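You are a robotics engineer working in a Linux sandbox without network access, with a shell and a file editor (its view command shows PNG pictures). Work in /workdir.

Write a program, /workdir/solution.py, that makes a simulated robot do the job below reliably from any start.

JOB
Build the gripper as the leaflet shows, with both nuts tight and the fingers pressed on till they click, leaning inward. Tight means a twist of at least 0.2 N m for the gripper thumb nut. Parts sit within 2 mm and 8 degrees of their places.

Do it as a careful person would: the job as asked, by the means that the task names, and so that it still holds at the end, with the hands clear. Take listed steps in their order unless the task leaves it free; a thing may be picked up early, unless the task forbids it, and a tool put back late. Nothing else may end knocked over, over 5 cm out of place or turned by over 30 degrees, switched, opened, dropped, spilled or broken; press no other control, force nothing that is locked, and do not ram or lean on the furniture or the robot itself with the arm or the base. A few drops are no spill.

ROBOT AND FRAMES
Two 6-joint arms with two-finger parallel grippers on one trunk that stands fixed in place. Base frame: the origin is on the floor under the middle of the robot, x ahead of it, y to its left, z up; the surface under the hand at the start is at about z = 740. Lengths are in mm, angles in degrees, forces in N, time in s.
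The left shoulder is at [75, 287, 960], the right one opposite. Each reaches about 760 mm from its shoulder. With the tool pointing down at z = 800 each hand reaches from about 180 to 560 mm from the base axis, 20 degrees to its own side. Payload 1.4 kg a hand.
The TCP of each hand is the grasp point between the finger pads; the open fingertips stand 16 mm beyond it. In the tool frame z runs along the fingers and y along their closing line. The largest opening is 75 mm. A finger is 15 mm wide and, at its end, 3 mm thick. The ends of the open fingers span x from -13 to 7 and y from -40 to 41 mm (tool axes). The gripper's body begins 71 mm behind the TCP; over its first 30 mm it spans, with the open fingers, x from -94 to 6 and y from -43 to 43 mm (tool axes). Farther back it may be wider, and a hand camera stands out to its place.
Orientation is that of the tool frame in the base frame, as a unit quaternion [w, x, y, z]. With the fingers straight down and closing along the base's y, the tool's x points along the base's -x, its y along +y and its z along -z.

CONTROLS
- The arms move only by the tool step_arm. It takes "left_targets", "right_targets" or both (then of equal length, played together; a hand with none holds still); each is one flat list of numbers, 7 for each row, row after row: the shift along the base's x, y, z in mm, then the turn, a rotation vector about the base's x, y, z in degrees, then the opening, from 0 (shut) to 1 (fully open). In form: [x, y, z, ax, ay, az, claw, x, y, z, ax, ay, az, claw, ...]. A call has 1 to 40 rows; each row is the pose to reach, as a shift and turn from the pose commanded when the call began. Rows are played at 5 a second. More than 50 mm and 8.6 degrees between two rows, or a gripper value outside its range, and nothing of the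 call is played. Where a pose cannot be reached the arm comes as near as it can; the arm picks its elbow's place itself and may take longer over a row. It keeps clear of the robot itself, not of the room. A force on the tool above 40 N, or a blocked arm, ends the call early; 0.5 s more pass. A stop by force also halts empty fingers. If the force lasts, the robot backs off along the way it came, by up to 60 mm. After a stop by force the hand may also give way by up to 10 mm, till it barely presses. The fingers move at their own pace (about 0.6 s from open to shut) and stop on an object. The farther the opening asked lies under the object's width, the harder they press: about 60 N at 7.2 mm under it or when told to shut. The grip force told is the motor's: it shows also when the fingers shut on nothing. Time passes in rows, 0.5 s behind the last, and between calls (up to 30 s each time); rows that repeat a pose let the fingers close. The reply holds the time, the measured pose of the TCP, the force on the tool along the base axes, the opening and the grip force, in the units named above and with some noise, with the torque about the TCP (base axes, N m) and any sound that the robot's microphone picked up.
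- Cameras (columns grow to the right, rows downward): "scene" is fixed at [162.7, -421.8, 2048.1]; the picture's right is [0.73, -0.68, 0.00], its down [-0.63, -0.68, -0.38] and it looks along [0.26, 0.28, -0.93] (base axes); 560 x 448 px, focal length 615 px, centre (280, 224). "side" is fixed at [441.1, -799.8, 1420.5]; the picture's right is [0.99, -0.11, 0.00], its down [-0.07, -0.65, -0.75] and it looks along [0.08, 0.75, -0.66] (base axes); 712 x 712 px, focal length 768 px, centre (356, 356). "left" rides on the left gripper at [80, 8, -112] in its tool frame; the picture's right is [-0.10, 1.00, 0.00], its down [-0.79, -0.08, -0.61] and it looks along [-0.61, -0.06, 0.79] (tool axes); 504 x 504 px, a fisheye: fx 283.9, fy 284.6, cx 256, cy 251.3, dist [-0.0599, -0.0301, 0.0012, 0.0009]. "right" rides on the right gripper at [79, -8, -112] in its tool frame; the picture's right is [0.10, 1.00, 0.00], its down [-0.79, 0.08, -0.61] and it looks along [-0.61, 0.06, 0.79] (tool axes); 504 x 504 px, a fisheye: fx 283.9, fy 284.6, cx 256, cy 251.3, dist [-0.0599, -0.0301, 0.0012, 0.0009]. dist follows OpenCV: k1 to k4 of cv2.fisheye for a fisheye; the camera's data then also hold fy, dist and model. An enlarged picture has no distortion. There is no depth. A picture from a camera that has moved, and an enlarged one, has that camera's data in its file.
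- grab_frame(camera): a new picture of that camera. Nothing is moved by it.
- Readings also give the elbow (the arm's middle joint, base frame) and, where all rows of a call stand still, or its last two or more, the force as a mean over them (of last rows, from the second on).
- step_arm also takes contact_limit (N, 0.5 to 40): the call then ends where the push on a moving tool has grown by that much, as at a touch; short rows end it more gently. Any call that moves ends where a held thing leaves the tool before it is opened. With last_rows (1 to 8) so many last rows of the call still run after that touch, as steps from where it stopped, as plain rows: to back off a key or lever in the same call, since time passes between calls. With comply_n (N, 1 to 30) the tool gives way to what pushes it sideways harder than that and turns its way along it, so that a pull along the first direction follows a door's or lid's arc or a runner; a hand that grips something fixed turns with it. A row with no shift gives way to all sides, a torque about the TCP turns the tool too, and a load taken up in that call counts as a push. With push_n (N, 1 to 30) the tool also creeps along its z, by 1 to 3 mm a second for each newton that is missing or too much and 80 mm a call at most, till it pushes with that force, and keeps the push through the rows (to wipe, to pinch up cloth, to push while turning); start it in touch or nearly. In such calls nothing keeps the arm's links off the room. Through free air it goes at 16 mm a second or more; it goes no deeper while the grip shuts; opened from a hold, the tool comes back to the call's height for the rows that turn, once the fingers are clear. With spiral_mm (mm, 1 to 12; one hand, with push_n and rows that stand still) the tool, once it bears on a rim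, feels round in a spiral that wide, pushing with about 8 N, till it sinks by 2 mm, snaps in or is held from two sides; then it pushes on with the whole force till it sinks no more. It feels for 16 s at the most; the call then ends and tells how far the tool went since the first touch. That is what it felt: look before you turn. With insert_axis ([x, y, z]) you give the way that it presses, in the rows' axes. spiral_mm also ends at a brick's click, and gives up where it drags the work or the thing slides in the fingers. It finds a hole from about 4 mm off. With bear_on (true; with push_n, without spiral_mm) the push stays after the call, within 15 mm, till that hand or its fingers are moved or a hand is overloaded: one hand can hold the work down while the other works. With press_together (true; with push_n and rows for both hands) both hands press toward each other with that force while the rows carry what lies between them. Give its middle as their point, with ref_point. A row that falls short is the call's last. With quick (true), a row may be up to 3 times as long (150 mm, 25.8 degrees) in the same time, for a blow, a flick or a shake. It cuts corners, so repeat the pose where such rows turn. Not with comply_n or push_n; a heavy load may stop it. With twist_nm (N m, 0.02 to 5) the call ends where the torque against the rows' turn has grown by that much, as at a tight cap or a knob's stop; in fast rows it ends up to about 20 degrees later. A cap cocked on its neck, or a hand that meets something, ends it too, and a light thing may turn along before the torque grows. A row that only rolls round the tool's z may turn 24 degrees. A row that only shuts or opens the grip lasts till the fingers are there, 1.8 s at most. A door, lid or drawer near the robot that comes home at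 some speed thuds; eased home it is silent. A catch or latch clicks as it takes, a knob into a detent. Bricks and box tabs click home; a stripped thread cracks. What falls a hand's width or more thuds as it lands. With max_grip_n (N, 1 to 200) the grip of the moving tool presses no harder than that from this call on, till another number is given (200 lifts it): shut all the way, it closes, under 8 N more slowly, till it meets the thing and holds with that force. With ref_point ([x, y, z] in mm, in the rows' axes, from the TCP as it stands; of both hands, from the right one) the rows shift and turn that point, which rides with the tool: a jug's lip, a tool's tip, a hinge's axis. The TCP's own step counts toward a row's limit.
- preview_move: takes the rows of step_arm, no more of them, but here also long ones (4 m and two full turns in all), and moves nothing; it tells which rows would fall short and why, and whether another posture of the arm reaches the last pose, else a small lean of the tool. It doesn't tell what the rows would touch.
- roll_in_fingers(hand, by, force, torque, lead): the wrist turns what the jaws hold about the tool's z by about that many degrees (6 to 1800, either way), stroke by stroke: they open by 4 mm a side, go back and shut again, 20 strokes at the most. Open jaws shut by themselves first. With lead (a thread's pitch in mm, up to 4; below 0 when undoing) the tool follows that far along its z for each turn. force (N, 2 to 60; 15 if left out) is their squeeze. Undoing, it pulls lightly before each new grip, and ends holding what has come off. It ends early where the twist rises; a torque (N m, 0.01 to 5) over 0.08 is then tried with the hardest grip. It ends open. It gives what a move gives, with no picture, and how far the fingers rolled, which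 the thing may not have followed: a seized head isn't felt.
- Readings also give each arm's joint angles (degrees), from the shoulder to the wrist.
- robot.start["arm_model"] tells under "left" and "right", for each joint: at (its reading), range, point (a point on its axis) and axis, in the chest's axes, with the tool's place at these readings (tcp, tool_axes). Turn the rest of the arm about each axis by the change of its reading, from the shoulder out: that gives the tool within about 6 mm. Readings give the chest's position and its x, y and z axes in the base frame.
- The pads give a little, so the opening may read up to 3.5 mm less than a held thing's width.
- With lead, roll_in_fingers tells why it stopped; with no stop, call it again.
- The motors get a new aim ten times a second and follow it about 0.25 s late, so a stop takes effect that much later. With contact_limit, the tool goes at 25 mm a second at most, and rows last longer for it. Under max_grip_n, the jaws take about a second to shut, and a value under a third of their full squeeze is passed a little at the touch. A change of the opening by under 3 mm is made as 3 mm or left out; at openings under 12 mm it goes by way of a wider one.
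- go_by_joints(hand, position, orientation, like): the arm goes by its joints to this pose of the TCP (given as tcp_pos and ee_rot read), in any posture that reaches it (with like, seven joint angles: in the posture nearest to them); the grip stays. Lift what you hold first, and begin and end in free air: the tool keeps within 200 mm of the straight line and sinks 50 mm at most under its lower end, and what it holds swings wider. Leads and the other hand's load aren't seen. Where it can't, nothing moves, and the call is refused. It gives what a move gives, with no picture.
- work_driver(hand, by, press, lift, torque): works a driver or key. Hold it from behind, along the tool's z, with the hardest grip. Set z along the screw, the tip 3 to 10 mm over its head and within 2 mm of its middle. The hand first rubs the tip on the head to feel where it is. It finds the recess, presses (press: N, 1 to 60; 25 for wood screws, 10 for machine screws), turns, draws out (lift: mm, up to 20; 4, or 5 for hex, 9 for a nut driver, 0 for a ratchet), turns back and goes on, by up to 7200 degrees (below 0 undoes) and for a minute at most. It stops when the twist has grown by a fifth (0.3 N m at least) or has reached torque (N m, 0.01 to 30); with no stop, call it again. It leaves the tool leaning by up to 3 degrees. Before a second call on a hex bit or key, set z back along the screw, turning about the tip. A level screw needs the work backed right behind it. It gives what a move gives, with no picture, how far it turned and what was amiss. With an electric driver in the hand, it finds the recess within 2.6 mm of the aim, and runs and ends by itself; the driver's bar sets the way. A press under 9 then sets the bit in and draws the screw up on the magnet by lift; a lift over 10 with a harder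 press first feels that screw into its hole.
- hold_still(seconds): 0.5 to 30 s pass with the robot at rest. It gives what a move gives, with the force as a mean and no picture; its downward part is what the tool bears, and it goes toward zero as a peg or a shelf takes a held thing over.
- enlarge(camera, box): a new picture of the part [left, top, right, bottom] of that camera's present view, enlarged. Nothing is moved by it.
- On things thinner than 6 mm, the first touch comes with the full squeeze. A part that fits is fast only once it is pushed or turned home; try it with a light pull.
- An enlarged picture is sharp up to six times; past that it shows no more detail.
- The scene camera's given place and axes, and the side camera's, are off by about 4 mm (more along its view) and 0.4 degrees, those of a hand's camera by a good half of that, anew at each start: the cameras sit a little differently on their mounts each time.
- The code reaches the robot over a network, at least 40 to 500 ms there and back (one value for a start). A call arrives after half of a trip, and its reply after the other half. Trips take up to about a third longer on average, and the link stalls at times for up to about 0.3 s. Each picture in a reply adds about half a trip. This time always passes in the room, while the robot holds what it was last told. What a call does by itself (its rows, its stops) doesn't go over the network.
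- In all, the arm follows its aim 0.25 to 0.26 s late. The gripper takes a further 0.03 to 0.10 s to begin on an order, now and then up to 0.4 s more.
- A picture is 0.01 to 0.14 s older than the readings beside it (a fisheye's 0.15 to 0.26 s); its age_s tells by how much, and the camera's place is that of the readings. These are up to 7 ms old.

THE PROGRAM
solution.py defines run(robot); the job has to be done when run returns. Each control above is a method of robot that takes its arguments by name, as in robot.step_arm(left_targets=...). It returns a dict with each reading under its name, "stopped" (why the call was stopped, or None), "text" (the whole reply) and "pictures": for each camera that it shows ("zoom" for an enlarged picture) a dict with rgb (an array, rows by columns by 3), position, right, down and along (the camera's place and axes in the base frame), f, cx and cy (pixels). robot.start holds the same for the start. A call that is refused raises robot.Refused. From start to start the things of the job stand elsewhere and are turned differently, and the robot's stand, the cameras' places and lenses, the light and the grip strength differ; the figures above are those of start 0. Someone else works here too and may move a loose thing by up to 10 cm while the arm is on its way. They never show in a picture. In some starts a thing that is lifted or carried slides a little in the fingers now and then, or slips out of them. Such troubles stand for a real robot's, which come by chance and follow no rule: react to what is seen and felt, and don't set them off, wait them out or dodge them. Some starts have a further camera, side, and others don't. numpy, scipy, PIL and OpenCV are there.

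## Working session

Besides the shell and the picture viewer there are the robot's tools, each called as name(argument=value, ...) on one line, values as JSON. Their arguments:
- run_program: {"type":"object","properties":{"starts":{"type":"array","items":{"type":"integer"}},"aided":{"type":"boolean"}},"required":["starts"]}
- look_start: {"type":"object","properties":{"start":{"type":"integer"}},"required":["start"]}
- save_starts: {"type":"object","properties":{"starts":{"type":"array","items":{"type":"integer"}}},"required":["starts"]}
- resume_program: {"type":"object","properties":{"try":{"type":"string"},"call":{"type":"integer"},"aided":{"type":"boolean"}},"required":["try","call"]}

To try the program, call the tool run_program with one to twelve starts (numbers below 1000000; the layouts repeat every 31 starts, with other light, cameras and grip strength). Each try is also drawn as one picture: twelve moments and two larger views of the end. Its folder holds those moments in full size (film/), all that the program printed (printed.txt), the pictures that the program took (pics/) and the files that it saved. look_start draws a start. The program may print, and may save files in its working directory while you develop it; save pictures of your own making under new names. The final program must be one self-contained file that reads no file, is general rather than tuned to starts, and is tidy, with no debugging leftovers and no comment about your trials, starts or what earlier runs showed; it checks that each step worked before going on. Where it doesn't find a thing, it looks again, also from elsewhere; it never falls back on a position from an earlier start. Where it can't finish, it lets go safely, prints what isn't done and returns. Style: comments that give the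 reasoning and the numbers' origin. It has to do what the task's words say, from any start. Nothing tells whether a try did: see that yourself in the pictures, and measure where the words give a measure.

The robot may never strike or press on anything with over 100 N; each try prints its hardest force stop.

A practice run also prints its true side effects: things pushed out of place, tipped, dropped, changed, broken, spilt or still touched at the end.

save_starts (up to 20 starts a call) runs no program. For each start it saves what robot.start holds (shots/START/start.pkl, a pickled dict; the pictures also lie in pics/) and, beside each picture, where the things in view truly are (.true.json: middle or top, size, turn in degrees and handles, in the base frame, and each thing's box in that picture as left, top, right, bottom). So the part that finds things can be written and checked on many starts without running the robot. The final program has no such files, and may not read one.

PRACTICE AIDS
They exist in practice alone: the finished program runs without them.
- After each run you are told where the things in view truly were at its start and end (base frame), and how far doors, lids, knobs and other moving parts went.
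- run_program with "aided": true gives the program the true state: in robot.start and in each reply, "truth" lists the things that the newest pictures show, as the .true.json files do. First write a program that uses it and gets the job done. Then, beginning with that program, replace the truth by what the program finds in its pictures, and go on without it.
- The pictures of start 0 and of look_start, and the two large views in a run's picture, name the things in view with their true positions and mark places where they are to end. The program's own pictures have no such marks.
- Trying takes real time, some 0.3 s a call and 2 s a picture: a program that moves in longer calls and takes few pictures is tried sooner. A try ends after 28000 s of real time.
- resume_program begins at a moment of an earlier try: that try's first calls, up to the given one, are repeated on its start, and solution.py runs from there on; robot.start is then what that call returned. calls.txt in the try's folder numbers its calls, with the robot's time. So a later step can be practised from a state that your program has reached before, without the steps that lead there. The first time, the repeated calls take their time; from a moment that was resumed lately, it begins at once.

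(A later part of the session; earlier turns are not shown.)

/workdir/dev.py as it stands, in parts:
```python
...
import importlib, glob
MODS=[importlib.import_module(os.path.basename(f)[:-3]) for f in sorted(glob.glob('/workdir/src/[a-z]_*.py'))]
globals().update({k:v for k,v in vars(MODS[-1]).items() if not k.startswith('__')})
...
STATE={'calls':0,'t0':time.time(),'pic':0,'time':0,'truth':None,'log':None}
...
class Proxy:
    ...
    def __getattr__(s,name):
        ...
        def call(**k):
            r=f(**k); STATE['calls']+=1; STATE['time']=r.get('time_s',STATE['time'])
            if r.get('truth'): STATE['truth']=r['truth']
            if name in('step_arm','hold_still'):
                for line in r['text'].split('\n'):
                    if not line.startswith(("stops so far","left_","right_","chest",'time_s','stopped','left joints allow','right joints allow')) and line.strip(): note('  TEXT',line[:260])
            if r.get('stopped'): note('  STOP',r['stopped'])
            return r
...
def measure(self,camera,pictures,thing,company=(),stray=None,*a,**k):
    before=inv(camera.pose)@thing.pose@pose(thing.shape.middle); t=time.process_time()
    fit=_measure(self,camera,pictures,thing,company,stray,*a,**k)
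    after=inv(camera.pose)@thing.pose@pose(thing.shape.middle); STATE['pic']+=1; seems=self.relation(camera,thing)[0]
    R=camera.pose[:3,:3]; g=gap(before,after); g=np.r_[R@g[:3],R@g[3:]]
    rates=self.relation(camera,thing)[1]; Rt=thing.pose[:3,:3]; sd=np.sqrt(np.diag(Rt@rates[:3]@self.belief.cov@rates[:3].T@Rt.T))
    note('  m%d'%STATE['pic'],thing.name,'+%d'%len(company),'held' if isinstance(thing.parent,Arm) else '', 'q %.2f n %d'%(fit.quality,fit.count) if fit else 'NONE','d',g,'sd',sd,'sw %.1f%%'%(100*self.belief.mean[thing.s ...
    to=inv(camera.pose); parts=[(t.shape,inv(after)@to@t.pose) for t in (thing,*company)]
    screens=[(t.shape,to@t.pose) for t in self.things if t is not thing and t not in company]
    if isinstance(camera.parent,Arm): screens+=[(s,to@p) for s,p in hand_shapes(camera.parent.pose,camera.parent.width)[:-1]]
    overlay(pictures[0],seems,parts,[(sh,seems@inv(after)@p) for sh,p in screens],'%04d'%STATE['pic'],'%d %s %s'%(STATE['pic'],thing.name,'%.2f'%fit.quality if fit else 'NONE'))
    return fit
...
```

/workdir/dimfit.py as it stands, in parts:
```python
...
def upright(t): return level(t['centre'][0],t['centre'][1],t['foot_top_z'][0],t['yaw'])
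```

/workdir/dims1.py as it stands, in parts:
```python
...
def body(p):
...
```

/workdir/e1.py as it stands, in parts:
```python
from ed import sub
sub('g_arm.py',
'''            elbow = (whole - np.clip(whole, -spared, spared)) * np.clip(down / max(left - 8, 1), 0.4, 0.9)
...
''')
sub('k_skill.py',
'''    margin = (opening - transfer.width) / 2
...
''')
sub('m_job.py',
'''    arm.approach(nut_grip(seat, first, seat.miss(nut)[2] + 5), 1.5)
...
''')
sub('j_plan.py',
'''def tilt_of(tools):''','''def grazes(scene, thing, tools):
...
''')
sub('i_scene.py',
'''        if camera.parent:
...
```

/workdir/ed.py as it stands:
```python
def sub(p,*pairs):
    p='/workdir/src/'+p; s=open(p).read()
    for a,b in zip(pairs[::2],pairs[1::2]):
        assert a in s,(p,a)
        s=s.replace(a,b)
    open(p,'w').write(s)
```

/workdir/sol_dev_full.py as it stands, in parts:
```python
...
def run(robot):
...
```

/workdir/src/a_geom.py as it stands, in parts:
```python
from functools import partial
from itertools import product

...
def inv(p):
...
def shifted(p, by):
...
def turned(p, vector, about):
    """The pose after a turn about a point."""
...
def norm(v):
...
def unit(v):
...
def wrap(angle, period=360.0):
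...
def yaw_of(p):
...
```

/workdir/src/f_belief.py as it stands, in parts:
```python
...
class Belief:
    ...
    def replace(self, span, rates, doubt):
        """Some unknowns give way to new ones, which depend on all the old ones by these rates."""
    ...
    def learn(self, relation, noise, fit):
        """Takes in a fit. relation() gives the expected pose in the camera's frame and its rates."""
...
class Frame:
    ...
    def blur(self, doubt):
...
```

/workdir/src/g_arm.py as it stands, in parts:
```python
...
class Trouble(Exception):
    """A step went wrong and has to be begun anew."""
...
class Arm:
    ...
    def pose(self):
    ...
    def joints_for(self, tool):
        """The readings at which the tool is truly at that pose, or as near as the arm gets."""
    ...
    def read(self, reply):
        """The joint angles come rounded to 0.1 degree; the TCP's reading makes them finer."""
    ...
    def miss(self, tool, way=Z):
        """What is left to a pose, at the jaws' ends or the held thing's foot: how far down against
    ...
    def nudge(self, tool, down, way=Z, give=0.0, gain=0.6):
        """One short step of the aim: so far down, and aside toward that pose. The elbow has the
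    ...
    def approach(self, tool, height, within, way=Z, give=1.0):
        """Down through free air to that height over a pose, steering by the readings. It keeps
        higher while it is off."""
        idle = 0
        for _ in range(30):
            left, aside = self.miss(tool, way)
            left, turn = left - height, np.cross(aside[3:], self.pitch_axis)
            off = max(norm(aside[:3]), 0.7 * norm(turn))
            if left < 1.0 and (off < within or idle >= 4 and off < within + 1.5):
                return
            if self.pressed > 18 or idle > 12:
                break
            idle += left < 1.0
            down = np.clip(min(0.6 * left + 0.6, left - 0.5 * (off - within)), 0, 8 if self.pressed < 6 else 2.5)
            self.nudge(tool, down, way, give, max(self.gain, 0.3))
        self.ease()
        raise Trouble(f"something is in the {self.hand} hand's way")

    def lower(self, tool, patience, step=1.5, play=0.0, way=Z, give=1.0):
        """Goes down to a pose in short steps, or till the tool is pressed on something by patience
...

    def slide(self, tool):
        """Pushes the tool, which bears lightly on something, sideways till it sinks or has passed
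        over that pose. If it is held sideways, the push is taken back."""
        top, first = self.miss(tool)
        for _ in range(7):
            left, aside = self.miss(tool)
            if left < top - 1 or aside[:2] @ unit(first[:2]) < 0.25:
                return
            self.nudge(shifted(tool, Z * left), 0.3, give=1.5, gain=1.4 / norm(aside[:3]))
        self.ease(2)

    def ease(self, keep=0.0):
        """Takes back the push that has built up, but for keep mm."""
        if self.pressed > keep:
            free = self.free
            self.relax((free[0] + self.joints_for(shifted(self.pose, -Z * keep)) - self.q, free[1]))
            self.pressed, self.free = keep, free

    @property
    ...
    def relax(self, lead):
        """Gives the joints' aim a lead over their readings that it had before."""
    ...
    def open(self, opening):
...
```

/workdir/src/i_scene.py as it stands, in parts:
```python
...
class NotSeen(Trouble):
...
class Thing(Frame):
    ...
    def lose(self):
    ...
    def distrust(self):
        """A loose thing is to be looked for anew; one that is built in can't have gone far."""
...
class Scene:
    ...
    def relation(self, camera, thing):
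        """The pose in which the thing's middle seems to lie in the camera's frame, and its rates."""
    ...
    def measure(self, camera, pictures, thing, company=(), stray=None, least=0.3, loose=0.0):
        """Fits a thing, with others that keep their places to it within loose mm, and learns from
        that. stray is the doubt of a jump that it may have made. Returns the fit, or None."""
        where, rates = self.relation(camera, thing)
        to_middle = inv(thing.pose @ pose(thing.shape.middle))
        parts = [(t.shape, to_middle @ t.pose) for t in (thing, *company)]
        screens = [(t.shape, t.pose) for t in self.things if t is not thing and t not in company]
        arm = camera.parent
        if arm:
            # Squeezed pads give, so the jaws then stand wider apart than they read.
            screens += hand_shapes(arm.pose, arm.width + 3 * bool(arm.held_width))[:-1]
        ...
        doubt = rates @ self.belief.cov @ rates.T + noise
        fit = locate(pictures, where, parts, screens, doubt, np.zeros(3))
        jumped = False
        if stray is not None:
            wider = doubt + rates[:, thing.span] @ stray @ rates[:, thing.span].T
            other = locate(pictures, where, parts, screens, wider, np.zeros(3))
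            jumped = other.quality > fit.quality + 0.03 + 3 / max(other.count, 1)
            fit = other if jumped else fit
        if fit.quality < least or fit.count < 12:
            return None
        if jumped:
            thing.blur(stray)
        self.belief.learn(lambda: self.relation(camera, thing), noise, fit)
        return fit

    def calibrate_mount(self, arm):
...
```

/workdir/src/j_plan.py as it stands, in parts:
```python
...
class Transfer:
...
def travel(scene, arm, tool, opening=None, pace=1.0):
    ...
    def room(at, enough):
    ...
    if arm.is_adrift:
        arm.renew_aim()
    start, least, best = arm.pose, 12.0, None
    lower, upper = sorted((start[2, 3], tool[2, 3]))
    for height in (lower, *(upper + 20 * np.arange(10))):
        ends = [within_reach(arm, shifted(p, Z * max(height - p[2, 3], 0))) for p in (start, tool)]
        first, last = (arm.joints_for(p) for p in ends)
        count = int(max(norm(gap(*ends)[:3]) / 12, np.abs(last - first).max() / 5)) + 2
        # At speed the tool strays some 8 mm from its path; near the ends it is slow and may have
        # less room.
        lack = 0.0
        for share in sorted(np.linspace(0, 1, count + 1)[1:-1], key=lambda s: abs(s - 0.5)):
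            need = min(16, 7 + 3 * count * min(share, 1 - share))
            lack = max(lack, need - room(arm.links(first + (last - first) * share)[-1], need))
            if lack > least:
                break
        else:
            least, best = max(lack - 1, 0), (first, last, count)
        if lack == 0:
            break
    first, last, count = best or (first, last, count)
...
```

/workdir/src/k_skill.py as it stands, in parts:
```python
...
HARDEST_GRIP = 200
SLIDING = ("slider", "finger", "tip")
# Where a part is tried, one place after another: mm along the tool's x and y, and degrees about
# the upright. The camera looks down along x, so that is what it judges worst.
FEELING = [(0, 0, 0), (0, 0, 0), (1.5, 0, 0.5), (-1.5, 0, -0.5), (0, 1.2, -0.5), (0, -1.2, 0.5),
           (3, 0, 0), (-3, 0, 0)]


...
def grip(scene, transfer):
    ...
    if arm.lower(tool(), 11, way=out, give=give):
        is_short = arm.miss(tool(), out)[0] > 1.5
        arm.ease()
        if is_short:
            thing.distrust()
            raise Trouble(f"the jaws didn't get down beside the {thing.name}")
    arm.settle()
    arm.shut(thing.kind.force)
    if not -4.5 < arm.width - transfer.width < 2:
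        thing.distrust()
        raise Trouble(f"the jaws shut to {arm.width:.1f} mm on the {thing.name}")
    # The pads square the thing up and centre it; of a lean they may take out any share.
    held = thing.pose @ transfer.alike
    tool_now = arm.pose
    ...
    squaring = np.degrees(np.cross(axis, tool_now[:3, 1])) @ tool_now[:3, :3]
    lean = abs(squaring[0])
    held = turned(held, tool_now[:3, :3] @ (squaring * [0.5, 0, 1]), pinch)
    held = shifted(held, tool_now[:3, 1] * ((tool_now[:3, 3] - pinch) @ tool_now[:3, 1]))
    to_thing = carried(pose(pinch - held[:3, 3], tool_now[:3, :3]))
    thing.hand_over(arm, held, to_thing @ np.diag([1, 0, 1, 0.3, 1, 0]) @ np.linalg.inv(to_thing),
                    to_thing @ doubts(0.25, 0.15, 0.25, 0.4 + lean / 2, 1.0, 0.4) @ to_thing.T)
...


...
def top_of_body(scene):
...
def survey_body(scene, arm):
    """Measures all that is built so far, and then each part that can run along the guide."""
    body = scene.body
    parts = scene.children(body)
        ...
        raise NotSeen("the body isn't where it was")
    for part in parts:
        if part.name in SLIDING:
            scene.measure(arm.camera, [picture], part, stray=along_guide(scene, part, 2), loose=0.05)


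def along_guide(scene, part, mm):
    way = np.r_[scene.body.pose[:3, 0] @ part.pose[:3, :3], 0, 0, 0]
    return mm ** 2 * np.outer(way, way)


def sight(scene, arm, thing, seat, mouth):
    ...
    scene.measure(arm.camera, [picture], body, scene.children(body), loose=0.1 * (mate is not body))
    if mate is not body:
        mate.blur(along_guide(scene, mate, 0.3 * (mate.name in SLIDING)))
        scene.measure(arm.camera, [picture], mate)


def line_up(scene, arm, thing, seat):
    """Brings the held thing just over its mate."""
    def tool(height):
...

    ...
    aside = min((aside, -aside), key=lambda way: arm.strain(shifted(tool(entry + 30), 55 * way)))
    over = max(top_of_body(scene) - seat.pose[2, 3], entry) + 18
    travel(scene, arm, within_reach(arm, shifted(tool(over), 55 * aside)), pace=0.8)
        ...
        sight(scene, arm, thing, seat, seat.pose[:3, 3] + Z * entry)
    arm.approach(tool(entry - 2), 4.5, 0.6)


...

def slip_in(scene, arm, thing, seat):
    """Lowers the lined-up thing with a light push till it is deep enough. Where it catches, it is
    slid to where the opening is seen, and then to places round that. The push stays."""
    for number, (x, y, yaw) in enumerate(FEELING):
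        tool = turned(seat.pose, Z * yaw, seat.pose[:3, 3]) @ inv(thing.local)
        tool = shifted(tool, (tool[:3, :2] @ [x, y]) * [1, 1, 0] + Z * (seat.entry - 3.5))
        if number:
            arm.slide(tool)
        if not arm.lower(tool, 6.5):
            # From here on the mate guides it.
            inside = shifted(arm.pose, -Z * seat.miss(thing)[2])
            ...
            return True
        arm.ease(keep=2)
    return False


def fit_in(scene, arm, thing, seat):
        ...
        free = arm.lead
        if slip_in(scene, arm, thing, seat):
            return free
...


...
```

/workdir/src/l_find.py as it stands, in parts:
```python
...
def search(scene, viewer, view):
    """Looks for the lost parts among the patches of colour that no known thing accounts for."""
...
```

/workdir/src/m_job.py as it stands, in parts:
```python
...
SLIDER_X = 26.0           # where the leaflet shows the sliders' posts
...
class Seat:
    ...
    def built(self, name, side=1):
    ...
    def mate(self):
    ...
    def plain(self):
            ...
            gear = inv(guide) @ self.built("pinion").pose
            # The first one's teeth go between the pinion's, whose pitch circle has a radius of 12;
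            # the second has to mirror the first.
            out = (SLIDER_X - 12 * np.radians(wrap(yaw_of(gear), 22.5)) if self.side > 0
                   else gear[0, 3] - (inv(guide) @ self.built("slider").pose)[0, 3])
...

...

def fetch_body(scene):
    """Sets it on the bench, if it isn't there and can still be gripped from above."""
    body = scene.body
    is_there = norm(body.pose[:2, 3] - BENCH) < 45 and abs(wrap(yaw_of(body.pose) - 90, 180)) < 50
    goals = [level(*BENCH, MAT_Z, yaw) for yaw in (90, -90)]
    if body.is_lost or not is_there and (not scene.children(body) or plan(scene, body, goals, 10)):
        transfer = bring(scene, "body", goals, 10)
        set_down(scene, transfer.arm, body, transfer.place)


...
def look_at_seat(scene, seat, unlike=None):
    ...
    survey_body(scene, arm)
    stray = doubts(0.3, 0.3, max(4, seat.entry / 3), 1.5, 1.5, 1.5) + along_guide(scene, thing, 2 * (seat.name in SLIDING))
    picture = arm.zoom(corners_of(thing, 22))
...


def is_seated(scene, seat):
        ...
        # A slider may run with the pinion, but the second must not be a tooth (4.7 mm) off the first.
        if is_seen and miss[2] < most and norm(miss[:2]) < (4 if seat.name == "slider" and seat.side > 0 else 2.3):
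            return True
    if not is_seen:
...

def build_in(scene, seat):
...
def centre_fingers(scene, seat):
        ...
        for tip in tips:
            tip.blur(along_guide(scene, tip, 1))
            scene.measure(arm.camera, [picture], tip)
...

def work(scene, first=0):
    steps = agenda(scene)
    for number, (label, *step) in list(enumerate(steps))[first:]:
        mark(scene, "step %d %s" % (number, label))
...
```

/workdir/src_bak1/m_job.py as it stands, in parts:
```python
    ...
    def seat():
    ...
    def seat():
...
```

```bash
cd /workdir; for r in 030_start1002 030_start996 025_start994 025_start993 025_start992; do [ -d runs/$r ] && echo $r && grep -E ' m[0-9]+ (slider|finger|tip) \+0  (q|NONE)' runs/$r/log.txt | awk '{printf "%s%s:%s/%s ", $1, substr($5,1,1), ($7=="NONE"?"N":$8), ($7=="NONE"?"":$10)} END{print ""}' | cut -c1-1500; done; cat src/c_view.py | sed -n 60,231p
```

```text
030_start1002
31s:0.64/429 31s:0.45/389 31f:0.47/288 31f:0.46/288 31t:0.83/120 31t:0.70/118 100s:0.64/429 101s:0.60/388 105f:0.48/288 106f:0.44/288 107t:0.82/120 108t:0.71/115 162s:0.64/429 163s:0.62/388 167f:0.47/288 168f:0.45/288 169t:0.82/120 170t:0.70/115 225s:0.65/429 226s:0.61/388 230f:0.48/288 231f:0.43/288 232t:0.82/120 233t:0.69/118 288s:0.65/429 289s:0.61/388 293f:0.47/288 294f:0.46/288 295t:0.82/120 296t:0.72/115 759s:0.58/402 766s:0.57/415 820s:0.61/327 821s:0.60/321 823s:0.54/429 827s:0.55/413 840s:0.62/263 967s:0.61/247 1003s:0.68/274 1003s:0.64/367 1004s:0.64/345 1066s:0.64/313 1066s:0.63/172 1117s:0.66/143 1117s:0.68/127 1144s:0.63/117 1144s:0.66/120 1282s:0.56/71 1282s:0.68/108 1307s:0.73/112 1307s:0.67/143 1500s:0.58/118 1500s:0.68/148 1504f:0.58/247 1508f:0.62/235 1516f:0.63/248 1530s:0.66/133 1530s:0.70/125 1536s:0.65/119 1539s:0.58/83 1551s:0.60/50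 1565s:0.65/50 1576s:0.63/50 1590s:0.61/61 1604s:0.58/61 1619s:0.56/74 1634s:0.62/32 1648s:0.71/18 1648s:0.78/47 1648f:0.67/229 1649f:0.71/228 1651f:0.57/207 1656f:0.59/221 1663f:0.58/214 1677s:N/ 1677s:0.60/138 1677f:0.62/264 1688s:0.58/106 1691s:0.64/51 1702s:0.59/30 1715s:N/ 1729s:N/ 1729s:0.72/16 1729f:0.60/184 1729f:0.66/197 1730f:0.61/186 1732t:0.80/106 1737t:0.79/106 1740t:0.80/106 1753s:N/ 1753s:0.69/15 1753f:0.55/269 1753f:0.64/278 1758f:0.71/214 1764f:0.73/197 1778f:0.72/193 1786f:0.72/191 1800f:0.72/189 1809f:0.71/189 1820f:0.71/189 1829f:0.71/187 1842f:0.72/172 1856f:0.72/175 1864s:N/ 1864s:N/ 1864f:0.54/276 1864f
030_start996
37s:0.65/502 37s:0.66/468 37f:0.66/293 37f:0.58/263 37t:0.77/106 37t:0.73/106 198s:0.66/501 199s:N/ 203f:0.64/282 204f:0.58/263 205t:0.80/106 206t:0.75/106 222s:0.66/447 656s:0.55/448 661s:0.54/412 1069s:0.42/494 1074s:0.66/501 1075s:0.75/349 1079f:0.64/282 1080f:0.58/263 1081t:0.80/106 1082t:0.74/106 1084s:0.62/424 1089s:0.63/410 1496s:0.40/492 1501s:0.66/501 1502s:0.75/349 1506f:0.64/282 1507f:0.58/263 1508t:0.80/106 1509t:0.74/106 1511s:0.62/421 1515s:0.63/412 1921s:0.31/494 1926s:0.66/501 1927s:0.74/349 1931f:0.64/282 1932f:0.58/263 1933t:0.80/106 1934t:0.74/106 1936s:0.62/420 1940s:0.62/411 2082s:0.65/329 2083s:0.63/344 2085s:0.61/414 2090s:0.57/406 2106s:0.59/345 2170s:0.66/277 2170s:0.57/328 2171s:0.65/272 2173s:0.69/273 2173s:0.59/331 2174s:0.66/278 2176s:0.67/301 2180s:0.67/297 2198s:0.63/346 2309s:0.64/302 2309s:0.61/344 2310s:0.66/292 2312s:0.68/286 2312s:0.60/337 2313s:0.67/295 2315s:0.63/337 2319s:0.62/308 2337s:0.50/125 2409s:0.73/234 2409s:N/ 2410s:0.69/222 2480s:0.63/294 2480s:0.41/213 2598s:0.64/302 2598s:0.45/186 2715s:0.65/266 2715s:0.47/178 2866f:0.64/282 2867f:0.58/263 2868t:0.81/106 2869t:0.77/106 2890s:0.65/261 2890s:0.40/198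 3014s:0.64/268 3014s:0.52/197 3134s:0.64/272 3134s:0.43/192 3284f:0.64/282 3285f:0.58/263 3286t:0.81/106 3287t:0.77/106 3312s:0.64/255 3312s:0.47/173 3427s:0.62/257 3427s:0.52/183 3549s:0.65/259 3549s:0.53/174 3696f:0.64/282 3697f:0.58/263 3698t:0.81/106 3699t:0.77/106 3722s:0.65/253 3722s:0.44/198 3844s:0.63/255 3844s:0.48/170 396
025_start994
50s:0.63/604 50s:0.60/542 50f:0.53/305 50f:0.61/309 50t:0.72/138 50t:0.63/128 403s:0.63/595 404s:0.61/540 408f:0.61/234 409f:0.61/310 410t:0.74/138 411t:0.67/128 556s:0.58/448 563s:0.58/412 628s:0.67/348 629s:0.69/320 631s:0.59/400 640s:0.59/456 657s:0.65/368 713s:0.66/350 713s:0.68/296 714s:0.65/323 780s:0.64/306 780s:0.67/142 830s:0.67/145 830s:0.62/135 854s:0.76/123 854s:0.64/145 1027s:0.60/120 1027s:0.66/149 1054s:N/ 1054s:N/ 1212s:0.58/77 1212s:0.59/107 1215f:0.63/195 1220f:0.57/175 1225f:0.61/157 1262f:0.67/206 1267f:0.58/305 1268f:0.71/195 1269t:0.75/138 1270t:0.67/128 1272f:0.72/145 1277f:0.70/158 1282f:0.66/154 1324f:0.72/248 1326f:0.64/207 1331f:0.59/234 1338f:0.49/216 1350s:0.56/144 1350s:0.66/136 1357s:0.49/129 1366s:0.52/84 1391s:0.42/44 1406s:0.62/115 1406s:0.73/38 1406f:0.60/188 1407f:0.63/177 1409f:0.56/272 1415f:0.48/278 1422f:0.53/280 1453f:0.59/247 1455f:0.77/128 1460f:0.74/154 1464f:0.65/154 1507f:0.65/247 1509f:0.64/235 1514f:0.64/235 1521f:0.65/235 1534s:0.57/136 1534s:0.61/43 1534f:0.52/273 1546s:0.62/123 1550s:0.64/94 1569s:0.67/39 1583s:0.65/17 1583s:N/ 1583f:0.70/235 1583f:0.54/219 1584f:0.73/234 1586t:0.69/106 1592t:0.68/140 1597t:0.66/140 1611s:N/ 1611s:0.70/45 1611f:0.58/251 1611f:0.49/263 1617f:0.58/196 1622f:0.57/199 1637f:0.57/160 1661s:N/ 1661s:0.46/77 1661f:0.70/202 1661f:0.51/61 1661t:0.64/140 1662t:0.67/140 1664t:0.73/128 1669t:0.73/128 1675t:0.69/128 1689s:N/ 1689s:0.41/25 1689f:0.62/278 1689f:0.38/149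 1689t:0.56/121 1696f:0.72/226 1700f:0
025_start993
31s:0.64/481 31s:0.63/450 31f:0.65/249 31f:0.59/310 31t:0.61/142 31t:0.73/139 571s:0.61/469 577s:0.60/427 667s:0.67/335 668s:0.65/319 670s:0.62/410 676s:0.61/426 693s:0.70/332 731s:0.67/358 731s:0.68/340 732s:0.66/358 756f:0.66/250 757f:N/ 758t:0.71/142 759t:0.73/139 772f:0.62/315 792f:0.66/250 793f:0.62/315 794t:0.75/142 795t:0.73/139 861s:0.71/304 861s:0.66/245 908s:0.71/143 908s:0.72/131 934f:0.66/250 935f:0.61/315 936t:0.75/142 937t:0.73/139 963s:0.67/118 963s:0.65/152 1125s:N/ 1125s:0.66/141 1146f:0.67/250 1147f:0.62/315 1148t:0.74/142 1149t:0.73/139 1181f:0.67/250 1182f:0.61/315 1183t:0.75/142 1184t:0.73/139 1208s:0.63/124 1208s:0.68/108 1366s:0.68/118 1366s:0.68/103 1369f:0.68/154 1374f:0.60/141 1381f:0.64/141 1421f:0.67/245 1423f:0.63/206 1428f:0.62/208 1434f:0.55/230 1448s:0.59/142 1448s:0.66/133 1455s:0.54/128 1461s:0.50/77 1480s:N/ 1495s:0.66/112 1495s:0.63/27 1495f:0.70/208 1496f:0.67/206 1498f:0.67/264 1504f:0.66/223 1510f:0.68/157 1548f:0.56/147 1550f:0.63/235 1555f:0.64/235 1562f:0.66/235 1578s:0.68/133 1578s:N/ 1578f:0.58/271 1589s:0.64/110 1598s:0.61/73 1609s:0.63/61 1617s:0.62/61 1624s:0.64/61 1631s:0.66/31 1648s:0.72/16 1648s:N/ 1648f:0.60/166 1648f:0.72/223 1649f:0.73/223 1651t:0.73/106 1658t:0.70/140 1663t:0.68/140 1677s:N/ 1677s:0.47/12 1677f:0.60/239 1677f:0.61/266 1683f:0.67/195 1692f:0.63/151 1712f:0.59/129 1721f:0.51/155 1731f:0.62/143 1743f:0.54/171 1754f:0.60/143 1761s:N/ 1761s:N/ 1761f:0.57/235 1761f:0.62/264 1767f:0.63/188 1771f:0.64/160 1785f:0.
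025_start992
33s:0.65/496 33s:0.66/474 33f:0.70/186 33f:0.49/228 33t:0.72/154 33t:0.62/138 463s:0.67/496 464s:0.65/474 468f:0.69/186 469f:0.53/218 470t:0.70/154 471t:0.63/138 913s:0.57/456 919s:0.58/411 976s:0.65/346 977s:0.64/321 979s:0.59/449 985s:0.58/423 1005s:0.67/343 1053s:0.62/358 1053s:0.67/334 1054s:0.62/362 1083s:0.69/298 1083s:0.71/68 1151s:0.73/285 1151s:0.72/51 1215s:0.72/305 1215s:0.66/161 1323f:0.69/186 1324f:0.53/218 1325t:0.74/142 1326t:0.64/138 1351s:0.67/322 1351s:0.64/150 1404s:0.70/140 1404s:0.70/131 1433s:0.71/124 1433s:0.69/143 1606s:0.65/118 1606s:0.70/145 1633s:0.65/115 1633s:0.70/110 1784s:0.70/118 1784s:0.69/107 1800f:0.69/186 1801f:0.52/222 1802t:0.74/142 1803t:0.65/138 1806f:0.69/186 1807f:0.52/221 1808t:0.74/142 1809t:0.65/138 1825f:0.69/186 1826f:0.52/223 1827t:0.72/120 1828t:0.65/138 1844f:0.69/186 1845f:0.52/225 1846t:0.72/120 1847t:0.64/138 1863f:0.69/186 1864f:0.52/224 1865t:0.72/120 1866t:0.64/137 1882f:0.69/186 1883f:0.53/224 1884t:0.72/120 1885t:0.65/138 
                across = np.sqrt(np.maximum(c * c * xx + 2 * c * s * xy + s * s * yy, 0))
                along = np.sqrt(np.maximum(s * s * xx - 2 * c * s * xy + c * c * yy, 0))
                step = np.maximum(across - 1.5 * along, 0)
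                sure = step ** 2 / (step ** 2 + 0.02 ** 2)
                # Less what is usual round there: a patch full of edges matches nothing in special.
                maps.append(cv2.GaussianBlur(sure, (0, 0), 0.7) - 0.7 * cv2.blur(sure, (11, 11)))
            self._maps[shrink] = np.array(maps)
        return self._maps[shrink]

    def find_edges(self, pixels, normals, reach):
        """The peaks of the colour's slope along each normal, within reach pixels:
        their offsets and strengths (0 to 1), both of shape (points, candidates)."""
        steps = np.arange(-reach - 2, reach + 3, dtype=np.float32)
        tangents = normals[:, ::-1] * [1, -1]
        profile = 0
        for aside in (-1.5, 0, 1.5):
            at = (pixels + aside * tangents)[:, None] + steps[:, None] * normals[:, None]
            profile = profile + cv2.remap(self.tones, at.astype(np.float32), None, cv2.INTER_LINEAR,
                                          borderMode=cv2.BORDER_REPLICATE) / 3
        slope = np.linalg.norm(profile[:, 2:] - profile[:, :-2], axis=2) / 2
        before, here, after = slope[:, :-2], slope[:, 1:-1], slope[:, 2:]
        is_peak = (here > before) & (here >= after)
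        offsets = steps[2:-2] + 0.5 * (before - after) / np.minimum(before - 2 * here + after, -1e-6)
        here = here / profile[:, 2:-2, 0]
        strengths = here ** 2 / (here ** 2 + 0.015 ** 2) * (0.6 + 0.4 * here / (here + 0.08))
        return np.where(is_peak, offsets, 0), strengths * is_peak


class Edges:
    """The edges of some shapes that a picture should show.

    parts is a list of (shape, pose) in one frame, which lies at where in the camera's frame.
    screens, in the camera's frame, only hide; they are grown by margin, being less sure."""

    def __init__(self, picture, where, parts, screens=(), margin=1.0, most=500):
        eye = inv(where)[:3, 3]
        found = []
        for number, (shape, place) in enumerate(parts):
            points, keen, faces = shape.edge_points(apply(inv(place), eye), picture.focal[0])
            found.append(np.c_[apply(place, points), shape.tangents @ place[:3, :3].T,
                               apply(place, keen), np.full(len(points), number),
                               np.arange(len(points))][faces])
        found = np.vstack(found)
        ahead = apply(where, found[:, :3])
        found = found[picture.shows(picture.project(ahead)) & (ahead[:, 2] > 20)
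                      & (unit(ahead)[:, 2] > 0.35)]
        found = found[np.linspace(0, len(found) - 1, min(len(found), 2 * most)).astype(int)]
        self.in_frame = len(found)
        for group, frame, grow in ((parts, np.eye(4), -0.3), (screens, where, margin)):
            for shape, place in group:
                back = inv(place) @ frame
                found = found[~shape.hides(apply(back, eye), apply(back, found[:, 6:9]), grow)]
        # An edge seen nearly end on gives no direction.
        found = found[np.abs(np.sum(unit(found[:, :3] - eye) * found[:, 3:6], 1)) < 0.97]
        self.picture, self.points, self.tangents = picture, found[:, :3], found[:, 3:6]
        self.part, self.index = found[:, 9], found[:, 10]

    def __len__(self):
        return len(self.points)

    def project(self, where):
        """Their pixels and their normals in the picture."""
        pixels = self.picture.project(apply(where, self.points))
        along = self.picture.project(apply(where, self.points + 0.1 * self.tangents)) - pixels
        return pixels, unit(along[:, ::-1] * [1, -1])

    def rates(self, where, normals, about):
        """Pixels along the normals for each mm and degree that the shapes move in their frame."""
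        pixels = self.picture.project(apply(where, self.points))
        per_mm = np.stack([np.sum((self.picture.project(apply(where, self.points + 0.01 * axis))
                                   - pixels) * normals, 1) / 0.01 for axis in (X, Y, Z)], 1)
        return np.c_[per_mm, np.radians(np.cross(self.points - about, per_mm))]

    def match(self, where, spread):
        """For each edge, the offset in pixels to the picture's edge that is likely the same,
        when they are some spread pixels apart, and how much to trust it (0 to 1)."""
        pixels, normals = self.project(where)
        offsets, strengths = self.picture.find_edges(pixels, normals, int(np.ceil(2.5 * spread)))
        odds = strengths * np.exp(-0.5 * (offsets / spread) ** 2)
        total = odds.sum(1)
        offset = (odds * offsets).sum(1) / np.maximum(total, 1e-9)
        return offset, total / (total + 0.15), odds.max(1), normals

    def shift_scores(self, where, shrink, reach):
        """How well the edges match at each shift of up to reach pixels of the shrunk picture."""
        pixels, normals = self.project(where)
        maps = np.pad(self.picture.edge_maps(shrink), ((0, 0), (reach, reach), (reach, reach)))
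        cells = np.round((pixels + 0.5) / shrink - 0.5).astype(int)
        cells = np.clip(cells, 0, np.array(maps.shape[:0:-1]) - 2 * reach - 1)
        channels = np.round(np.arctan2(normals[:, 1], normals[:, 0]) / (np.pi / 8)).astype(int) % 8
        windows = np.lib.stride_tricks.sliding_window_view(maps, (2 * reach + 1,) * 2, (1, 2))
        return windows[channels, cells[:, 1], cells[:, 0]].mean(0)


class Fit:
    """A pose found in pictures. quality (0 to 1) is the share of its edges that were found."""

    def __init__(self, where, offset, information, quality, count):
        self.where, self.offset, self.information = where, offset, information
        self.quality, self.count = quality, count


def refine(pictures, where, parts, screens, doubt, about, offset=np.zeros(6), spreads=(4, 3, 2, 1.3)):
    """Pulls the parts onto the pictures' edges. The pictures are of one camera at one place.

    doubt is the 6 x 6 covariance of the parts' displacement from where, about that point."""
    prior = np.linalg.inv(doubt)
    information, quality = np.zeros((6, 6)), np.zeros(1)
    for number, spread in enumerate(spreads):
        if number in (0, len(spreads) - 1):
            now = where @ displaced(offset, about)
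            seen = [e for e in (Edges(p, now, parts, screens) for p in pictures) if len(e) >= 6]
        for _ in range(2 if seen else 0):
            now = where @ displaced(offset, about)
            information, pull, quality = np.zeros((6, 6)), np.zeros(6), []
            for edges in seen:
                miss, trust, sure, normals = edges.match(now, spread)
                rates = edges.rates(now, normals, about)
                # Neighbours on an edge share their errors, so many points count as some 60.
                trust = trust * min(1.0, 60 / len(edges)) / (0.4 * spread) ** 2
                information += rates.T @ (rates * trust[:, None])
                pull += rates.T @ (miss * trust)
                quality.append(sure)
            offset = offset + 1.2 * np.linalg.solve(information + prior, pull - prior @ offset)
            quality = np.concatenate(quality)
    return Fit(where @ displaced(offset, about), offset, information, float(quality.mean()),
               len(quality))


def locate(pictures, where, parts, screens, doubt, about, tries=3):
    """Like refine, but first searches all that the doubt allows, in the first picture."""
    picture = pictures[0]
    edges = Edges(picture, where, parts, screens, most=150)
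    if len(edges) < 6:
        return Fit(where, np.zeros(6), np.zeros((6, 6)), 0.0, 0)
    # What each of six independent one-sigma displacements does in the picture: a shift of the
    # whole, which is searched at once, and a rest, whose largest two ways are tried step by step.
    root = np.linalg.cholesky(doubt)
    flow = np.stack([edges.rates(where, np.tile(axis, (len(edges), 1)), about) @ root
                     for axis in np.eye(2)], 1)
    shift = flow.mean(0)
    unshift = shift.T @ np.linalg.inv(shift @ shift.T + 0.25 * np.eye(2))
    rest = (flow @ (np.eye(6) - unshift @ shift)).reshape(-1, 6) / np.sqrt(len(edges))
    _, sizes, ways = np.linalg.svd(rest, full_matrices=False)
    pixels, _ = edges.project(where)
    span = 3 * np.linalg.norm(shift, axis=1).max()
    shrink = int(np.clip(round(max(span / 30, np.ptp(pixels, axis=0).max() / 110)), 1, 5))
    reach = int(np.clip(span / shrink + 2, 3, 45))
    cells = np.stack(np.meshgrid(*[np.arange(-reach, reach + 1)] * 2), -1) * shrink
    counts = [int(min(limit, 2.6 * size / (1.3 * shrink))) for size, limit in zip(sizes, (6, 2))]
    peaks = []
    for a in np.arange(-counts[0], counts[0] + 1) * 2.6 / (counts[0] + 0.5):
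        for b in np.arange(-counts[1], counts[1] + 1) * 2.6 / (counts[1] + 0.5):
            base = (np.eye(6) - unshift @ shift) @ (a * ways[0] + b * ways[1])
            sigmas = base + cells @ unshift.T
            scores = edges.shift_scores(where @ displaced(root @ base, about), shrink, reach)
            scores = (scores - 0.004 * np.sum(sigmas ** 2, -1)).astype(np.float32)
            is_peak = scores >= cv2.dilate(scores, np.ones((5, 5)))
            for k in np.argsort(-scores[is_peak])[:2]:
                peaks.append((scores[is_peak][k], sigmas[is_peak][k]))
    peaks.sort(key=lambda peak: -peak[0])
    starts = []
    for score, sigmas in peaks:
        apart = [np.sqrt(np.mean((flow @ (sigmas - other)) ** 2)) for other in starts]
        if len(starts) < tries and score > 0.7 * peaks[0][0] and min(apart, default=99) > 2.5 * shrink:
            starts.append(sigmas)
    spreads = (2 * shrink + 2, 1.5 * shrink + 1.5, shrink + 1, 2, 1.3)
    fits = [refine(pictures, where, parts, screens, doubt, about, root @ sigmas, spreads)
            for sigmas in starts or [np.zeros(6)]]
    return max(fits, key=lambda fit: fit.quality - 0.003 * fit.offset @ np.linalg.solve(doubt, fit.offset))
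```

```bash
cd /workdir; cp -r src src_bak4; python - <<'P'
from ed import sub
# --- arm
sub('g_arm.py',
'''            if left < 1.0 and (off < within or idle >= 4 and off < within + 1.5):
                return
            if self.pressed > 18 or idle > 12:
                break
            idle += left < 1.0
            down = np.clip(min(0.6 * left + 0.6, left - 0.5 * (off - within)), 0, 8 if self.pressed < 6 else 2.5)
            self.nudge(tool, down, way, give, max(self.gain, 0.3))
''','''            if left < 1.0 and off < within + 0.3 * max(idle - 2, 0):
                return
            if self.pressed > 18 or idle > 10:
                break
            down = np.clip(min(0.6 * left + 0.6, left - 0.5 * (off - within)), 0, 8 if self.pressed < 6 else 2.5)
            # A joint that sticks needs more and more.
            self.nudge(tool, down, way, give, max(self.gain, 0.3) + 0.15 * min(idle, 3))
            idle += left < 1.0
''',
'''    def slide(self, tool):
        """Pushes the tool, which bears lightly on something, sideways till it sinks or has passed
        over that pose. If it is held sideways, the push is taken back."""
        top, first = self.miss(tool)
        for _ in range(7):
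            left, aside = self.miss(tool)
            if left < top - 1 or aside[:2] @ unit(first[:2]) < 0.25:
                return
            self.nudge(shifted(tool, Z * left), 0.3, give=1.5, gain=1.4 / norm(aside[:3]))
        self.ease(2)

    def ease(self, keep=0.0):
        """Takes back the push that has built up, but for keep mm."""
        if self.pressed > keep:
            free = self.free
            self.relax((free[0] + self.joints_for(shifted(self.pose, -Z * keep)) - self.q, free[1]))
            self.pressed, self.free = keep, free
''','''    def ease(self):
        """Takes back the push that has built up."""
        if self.pressed:
            self.relax(self.free)
''')
# --- fit
sub('c_view.py',
'''        self.quality, self.count = quality, count

''','''        self.quality, self.count, self.is_accepted = quality, count, False

    def __bool__(self):
        return self.is_accepted

''')
sub('i_scene.py',
'''that. stray is the doubt of a jump that it may have made. Returns the fit, or None."""''',
'''that. stray is the doubt of a jump that it may have made. The fit is false if it is poor."""''',
'''        if fit.quality < least or fit.count < 12:
            return None
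        if jumped:
            thing.blur(stray)
        self.belief.learn(lambda: self.relation(camera, thing), noise, fit)
        return fit
''','''        fit.is_accepted = fit.quality >= least and fit.count >= 12
        if fit:
            if jumped:
                thing.blur(stray)
            self.belief.learn(lambda: self.relation(camera, thing), noise, fit)
        return fit
''')
sub('j_plan.py',
'''        # At speed the tool strays some 8 mm from its path; near the ends it is slow and may have
        # less room.
''','''        # At speed the tool strays some 8 mm from its path, and a held part may tip by as much; near
        # the ends it is slow and may have less room.
''',
'''need = min(16, 7 + 3 * count * min(share, 1 - share))''','''need = min(24 if held else 16, 7 + 3 * count * min(share, 1 - share))''')
sub('k_skill.py',
'''SLIDING = ("slider", "finger", "tip")
# Where a part is tried, one place after another: mm along the tool's x and y, and degrees about
# the upright. The camera looks down along x, so that is what it judges worst.
FEELING = [(0, 0, 0), (0, 0, 0), (1.5, 0, 0.5), (-1.5, 0, -0.5), (0, 1.2, -0.5), (0, -1.2, 0.5),
           (3, 0, 0), (-3, 0, 0)]
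''','''SLIDING = ("slider", "finger", "tip")
PINION_RADIUS = 12.0      # of its pitch circle
# Where an opening may be, in mm from where it is seen: along the camera's view, and across it.
TRIALS = np.array(list(product(np.linspace(-3, 3, 31), repeat=2)))
''',
'''    if not -4.5 < arm.width - transfer.width < 2:
        thing.distrust()
        raise Trouble(f"the jaws shut to {arm.width:.1f} mm on the {thing.name}")
    # The pads square''','''    # The pads square''',
'''    lean = abs(squaring[0])
''','''    lean = abs(squaring[0])
    if not -4.5 < arm.width - transfer.width < 2 + 0.4 * lean:
        thing.distrust()
        raise Trouble(f"the jaws shut to {arm.width:.1f} mm on the {thing.name}")
''',
'''    """Measures all that is built so far, and then each part that can run along the guide."""''',
'''    """Measures all that is built so far, and then each part that can still move."""''',
'''    for part in parts:
        if part.name in SLIDING:
            scene.measure(arm.camera, [picture], part, stray=along_guide(scene, part, 2), loose=0.05)


def along_guide(scene, part, mm):
    way = np.r_[scene.body.pose[:3, 0] @ part.pose[:3, :3], 0, 0, 0]
    return mm ** 2 * np.outer(way, way)
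''','''    is_open = all(part.name != "cover" for part in parts)
    for part in parts:
        if part.name in SLIDING or part.name == "pinion" and is_open:
            # A slider that lies bare in its guide gets a quality of 0.57 or more.
            fit = scene.measure(arm.camera, [picture], part, stray=running(scene, part, 2),
                                least=0.5 if is_open else 0.3, loose=0.05)
            if not fit and is_open and part.name == "slider" and fit.count > 150:
                part.lose()
                raise NotSeen("a slider has left its guide")


def running(scene, part, mm):
    """The doubt of a built-in part when the sliders may have run along their guide by so much."""
    way = np.r_[scene.body.pose[:3, 0] @ part.pose[:3, :3] * (part.name in SLIDING), 0, 0,
                np.degrees(1 / PINION_RADIUS) * (part.name == "pinion")]
    return mm ** 2 * np.outer(way, way)
''',
'''    if mate is not body:
        mate.blur(along_guide(scene, mate, 0.3 * (mate.name in SLIDING)))
        scene.measure(arm.camera, [picture], mate)
''','''    if mate is not body:
        mate.blur(running(scene, mate, 0.3))
        scene.measure(arm.camera, [picture], mate)
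    if thing.name == "slider":
        pinion = seat.built("pinion")
        scene.measure(arm.camera, [picture], pinion, stray=running(scene, pinion, 0.7))
''',
'''    over = max(top_of_body(scene) - seat.pose[2, 3], entry) + 18''','''    over = max(top_of_body(scene) - seat.pose[2, 3], entry) + 24''',
'''    arm.approach(tool(entry - 2), 4.5, 0.6)
''','''    arm.approach(tool(entry - 2), 4.5, 0.5)
''',
'''def slip_in(scene, arm, thing, seat):
    """Lowers the lined-up thing with a light push till it is deep enough. Where it catches, it is
    slid to where the opening is seen, and then to places round that. The push stays."""
    for number, (x, y, yaw) in enumerate(FEELING):
        tool = turned(seat.pose, Z * yaw, seat.pose[:3, 3]) @ inv(thing.local)
        tool = shifted(tool, (tool[:3, :2] @ [x, y]) * [1, 1, 0] + Z * (seat.entry - 3.5))
        if number:
            arm.slide(tool)
        if not arm.lower(tool, 6.5):
''','''def slip_in(scene, arm, thing, seat, free):
    """Lowers the lined-up thing with a light push till it is deep enough; the push stays. A part
    that bears on another can't be steered, so where it catches it is lifted a little and tried where
    the opening is then likeliest."""
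    view = thing.pose[:3, 3] - arm.camera.pose[:3, 3]
    axes = unit(np.array([view * [1, 1, 0], np.cross(Z, view)]))
    height, expected, odds = seat.entry, np.zeros(2), np.ones(len(TRIALS))
    for number in range(8):
        trial = TRIALS[np.argmax(odds * np.exp(-0.5 * np.sum(((TRIALS - expected) / [1.1, 0.7]) ** 2, 1)))]
        place = turned(seat.pose, Z * 0.5 * (number > 2) * (-1) ** number, seat.pose[:3, 3])
        tool = shifted(place @ inv(thing.local), trial @ axes + Z * height)
        if number:
            arm.relax(free)
            arm.nudge(shifted(tool, 5 * Z), -5, give=1)
            arm.approach(tool, 2, 0.4, give=1.5)
        if not arm.lower(shifted(tool, -min(3.5, height) * Z), 6.5, give=1.5):
''',
'''        arm.ease(keep=2)
    return False
''','''        odds *= 1 - 0.8 * np.exp(-np.sum((TRIALS - axes @ seat.miss(thing)) ** 2, 1) / 0.6)
        # If it seems to bear on its mate too low, it is nearer to the camera than it seems.
        if -3 < height - seat.entry < 2:
            expected[0] = 0.7 * (height - seat.entry + 0.4) * (view @ axes[0]) / view[2]
    return False
''',
'''        if slip_in(scene, arm, thing, seat):''','''        if slip_in(scene, arm, thing, seat, free):''')
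sub('m_job.py',
'''            # The first one's teeth go between the pinion's, whose pitch circle has a radius of 12;
            # the second has to mirror the first.
            out = (SLIDER_X - 12 * np.radians''','''            # The first one's teeth go between the pinion's; the second has to mirror the first.
            out = (SLIDER_X - PINION_RADIUS * np.radians''',
'''along_guide(scene, thing, 2 * (seat.name in SLIDING))''','''running(scene, thing, 2 * (seat.name in SLIDING))''',
'''tip.blur(along_guide(scene, tip, 1))''','''tip.blur(running(scene, tip, 1))''',
'''    fetch_body(scene)
    (screw_on''','''    fetch_body(scene)
    for other in scene.seats.values():
        if other.part and other.part.parent is not scene.body:
            other.part = None
    for other in takewhile(lambda other: other is not seat, scene.seats.values()):
        if other.part is None:
            build_in(scene, other)
    (screw_on''')
sub('a_geom.py','from itertools import product','from itertools import product, takewhile')
P
grep -n "ease(\|along_guide\|\.slide(" src/*.py; grep -n "fit or\|or fit\|if fit\|fits or" src/*.py
```

```text
src/g_arm.py:334:        self.ease()
src/g_arm.py:348:    def ease(self):
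src/k_skill.py:73:        arm.ease()
src/k_skill.py:122:def release(scene, arm, thing, parent, place, kept, doubt):
src/k_skill.py:153:    arm.ease()
src/k_skill.py:155:    release(scene, arm, thing, None, lies, np.diag([1, 1, 0, 0, 0, 1]), doubts(1, 1, 0.05, 0.05, 0.05, 2))
src/k_skill.py:173:    arm.ease()
src/m_job.py:170:    release(scene, arm, thing, scene.body, seat.pose, np.zeros((6, 6)), doubts(0.3, 0.3, 0.2, 0.3, 0.3, 0.5))
src/i_scene.py:137:        if fit:
src/l_find.py:181:            if fit.quality > 0.4 and merit > merits.get(thing.name, (0.8,))[0]:
```

```bash
cd /workdir; python - <<'P'
from ed import sub
sub('g_arm.py',
'''    def ease(self):
''','''    def back_off(self, tool, height):
        """Up till it is that high over a pose."""
        for _ in range(4):
            left = self.miss(tool)[0]
            if left < height:
                self.nudge(shifted(tool, Z * (height + 2)), left - height - 2, give=1)

    def ease(self):
''')
sub('k_skill.py',
'''            arm.nudge(shifted(tool, 5 * Z), -5, give=1)
''','''            arm.back_off(tool, 2.5)
''')
sub('m_job.py',
'''            out = (SLIDER_X - PINION_RADIUS * np.radians(wrap(yaw_of(gear), 22.5)) if self.side > 0
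                   else gear[0, 3] - (inv(guide) @ self.built("slider").pose)[0, 3])
''','''            twin = self.built("slider", -self.side)
            out = (gear[0, 3] - (inv(guide) @ twin.pose)[0, 3] if twin
                   else SLIDER_X - PINION_RADIUS * np.radians(wrap(yaw_of(gear), 22.5)))
''',
'''        if is_seen and miss[2] < most and norm(miss[:2]) < (4 if seat.name == "slider" and seat.side > 0 else 2.3):
''','''        may_run = seat.name == "slider" and seat.built("slider", -seat.side) is None
        if is_seen and miss[2] < most and norm(miss[:2]) < (4 if may_run else 2.3):
''')
s=open('dev.py').read()
s=s.replace("""            r=f(**k); STATE['calls']+=1""","""            if STATE['calls']>=STATE.get('cap',3000): raise RuntimeError('call cap')
            r=f(**k); STATE['calls']+=1""")
s=s.replace("""'q %.2f n %d'%(fit.quality,fit.count) if fit else 'NONE',""","""'q %.2f n %d'%(fit.quality,fit.count)+('' if fit else ' NONE'),""")
open('dev.py','w').write(s)
P
grep -n "note(\|mark(" src/*.py | wc -l; cat solution.py; python -c "
import dev"; python -m pyflakes --version; nproc; cat src/b_shape.py | head -60
```

```text
22
import sys; sys.path.insert(0,'/workdir')
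from dev import *
@guarded
def run(robot):
    work(Scene(robot))
2
from a_geom import *
# ---------------------------------------------------------------------------------------------
# Shapes: convex prisms, less convex holes. A shape knows its edges, to be fitted to pictures,
# and its volume, to tell what it hides and what it would touch.
# ---------------------------------------------------------------------------------------------
class Solid:
    """The convex hull of some corners."""

    def __init__(self, corners):
        self.corners = np.array(corners, float)
        planes = np.unique(np.round(ConvexHull(self.corners).equations, 5), axis=0)
        self.normals, self.offsets = planes[:, :3], -planes[:, 3]

    def depth(self, points):
        """How far points lie inside; negative outside."""
        return np.min(self.offsets - points @ self.normals.T, -1)

    def crossing(self, start, ways, grow):
        """Where the rays start + t * ways enter and leave the solid, grown by so many mm."""
        rate = ways @ self.normals.T
        rate = np.where(np.abs(rate) < 1e-9, 1e-9, rate)
        t = (self.offsets + grow - self.normals @ start) / rate
        return np.where(rate < 0, t, -np.inf).max(1), np.where(rate > 0, t, np.inf).min(1)

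    def edges(self, pitch):
        """Rows of [point, tangent, normal, other normal, radius, side]. side is +-1 for the two
        outlines of a cylinder, whose point lies on the axis, and 0 for a true edge."""
        on_face = np.abs(self.corners @ self.normals.T - self.offsets) < 0.01
        rows = []
        for i, j in zip(*np.triu_indices(len(self.corners), 1)):
            faces = self.normals[on_face[i] & on_face[j]]
            if len(faces) == 2:
                rows += edge_rows(self.corners[i], self.corners[j], *faces, pitch)
        return np.array(rows)


def edge_rows(a, b, n1, n2, pitch, radius=0.0, side=0):
    count = max(1, int(round(norm(b - a) / pitch + 0.01)))
    return [np.r_[a + s * (b - a), unit(b - a), n1, n2, radius, side]
            for s in (np.arange(count) + 0.5) / count]


class Prism(Solid):
    """A convex outline (counter-clockwise) drawn out from z0 to z1.

    corner and fillet are the radii of its upright and of its level edges; frame places it."""

    def __init__(self, outline, z0, z1, corner=0.0, fillet=0.0, frame=np.eye(4), is_round=False):
        super().__init__(apply(frame, [[*p, z] for z in (z0, z1) for p in outline]))
        self.outline, self.z0, self.z1 = np.array(outline, float), z0, z1
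        self.corner, self.fillet, self.frame, self.is_round = corner, fillet, frame, is_round

    def edges(self, pitch):
        ring = np.c_[self.outline, np.zeros(len(self.outline))]
        sides = np.cross(unit(np.roll(ring, -1, 0) - ring), Z)
        low, high = Z * (self.z0 + self.fillet), Z * (self.z1 - self.fillet)
        rows = []
        for i, (a, b, n) in enumerate(zip(ring, np.roll(ring, -1, 0), sides)):
            trim = unit(b - a) * self.corner
            for z, up in ((self.z0, -Z), (self.z1, Z)):
python3.13: No module named pyflakes
```

```bash
cd /workdir; cat > build.py <<'P'
"""Joins src/ into one self-contained file, without the development hooks."""
import glob, re, sys, ast
HEAD = open('/workdir/src/header.txt').read()
parts = []
for f in sorted(glob.glob('/workdir/src/[a-z]_*.py')):
    s = open(f).read()
    s = re.sub(r'^from [a-z]_\w+ import \*\n', '', s)
    s = re.sub(r'\n\ndef (note|mark)\(.*\):\n    pass\n?', '', s)
    s = re.sub(r'^ +(note|mark)\(.*\)\n', '', s, flags=re.M)
    parts.append(s.strip('\n'))
text = HEAD + '\n\n\n'.join(parts) + '\n\n\ndef run(robot):\n    work(Scene(robot))\n'
text = re.sub(r'\n{4,}', '\n\n\n', text)
text = text.replace('def work(scene, first=0):', 'def work(scene):').replace('list(enumerate(steps))[first:]', 'enumerate(steps)')
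ast.parse(text)
assert not re.search(r'\b(note|mark)\(', text)
open(sys.argv[1], 'w').write(text)
print(len(text.splitlines()), 'lines; longest', max(map(len, text.splitlines())))
P
cat > src/header.txt <<'P'
"""Builds the rack-and-pinion gripper of the leaflet with two soft arms.

The arms' readings are off by millimetres and degrees, while the parts fit within half a millimetre.
So all fine work goes by the hand's camera: a model of each part is fitted to the edges in enlarged
pictures, and one Kalman filter ties together the arms' flaws, the cameras' mounts and the parts'
places. The body is set where both hands reach it. Each part is then gripped (and regripped on the
mat if need be), lined up with its mate in one picture, lowered with a light push, and looked at in
its seat. After any trouble the hands are cleared, all things are looked for anew, and the step is
begun again.
"""
P
python build.py sol_built.py; python -c "import sol_built"
```

```text
2709 lines; longest 119
```

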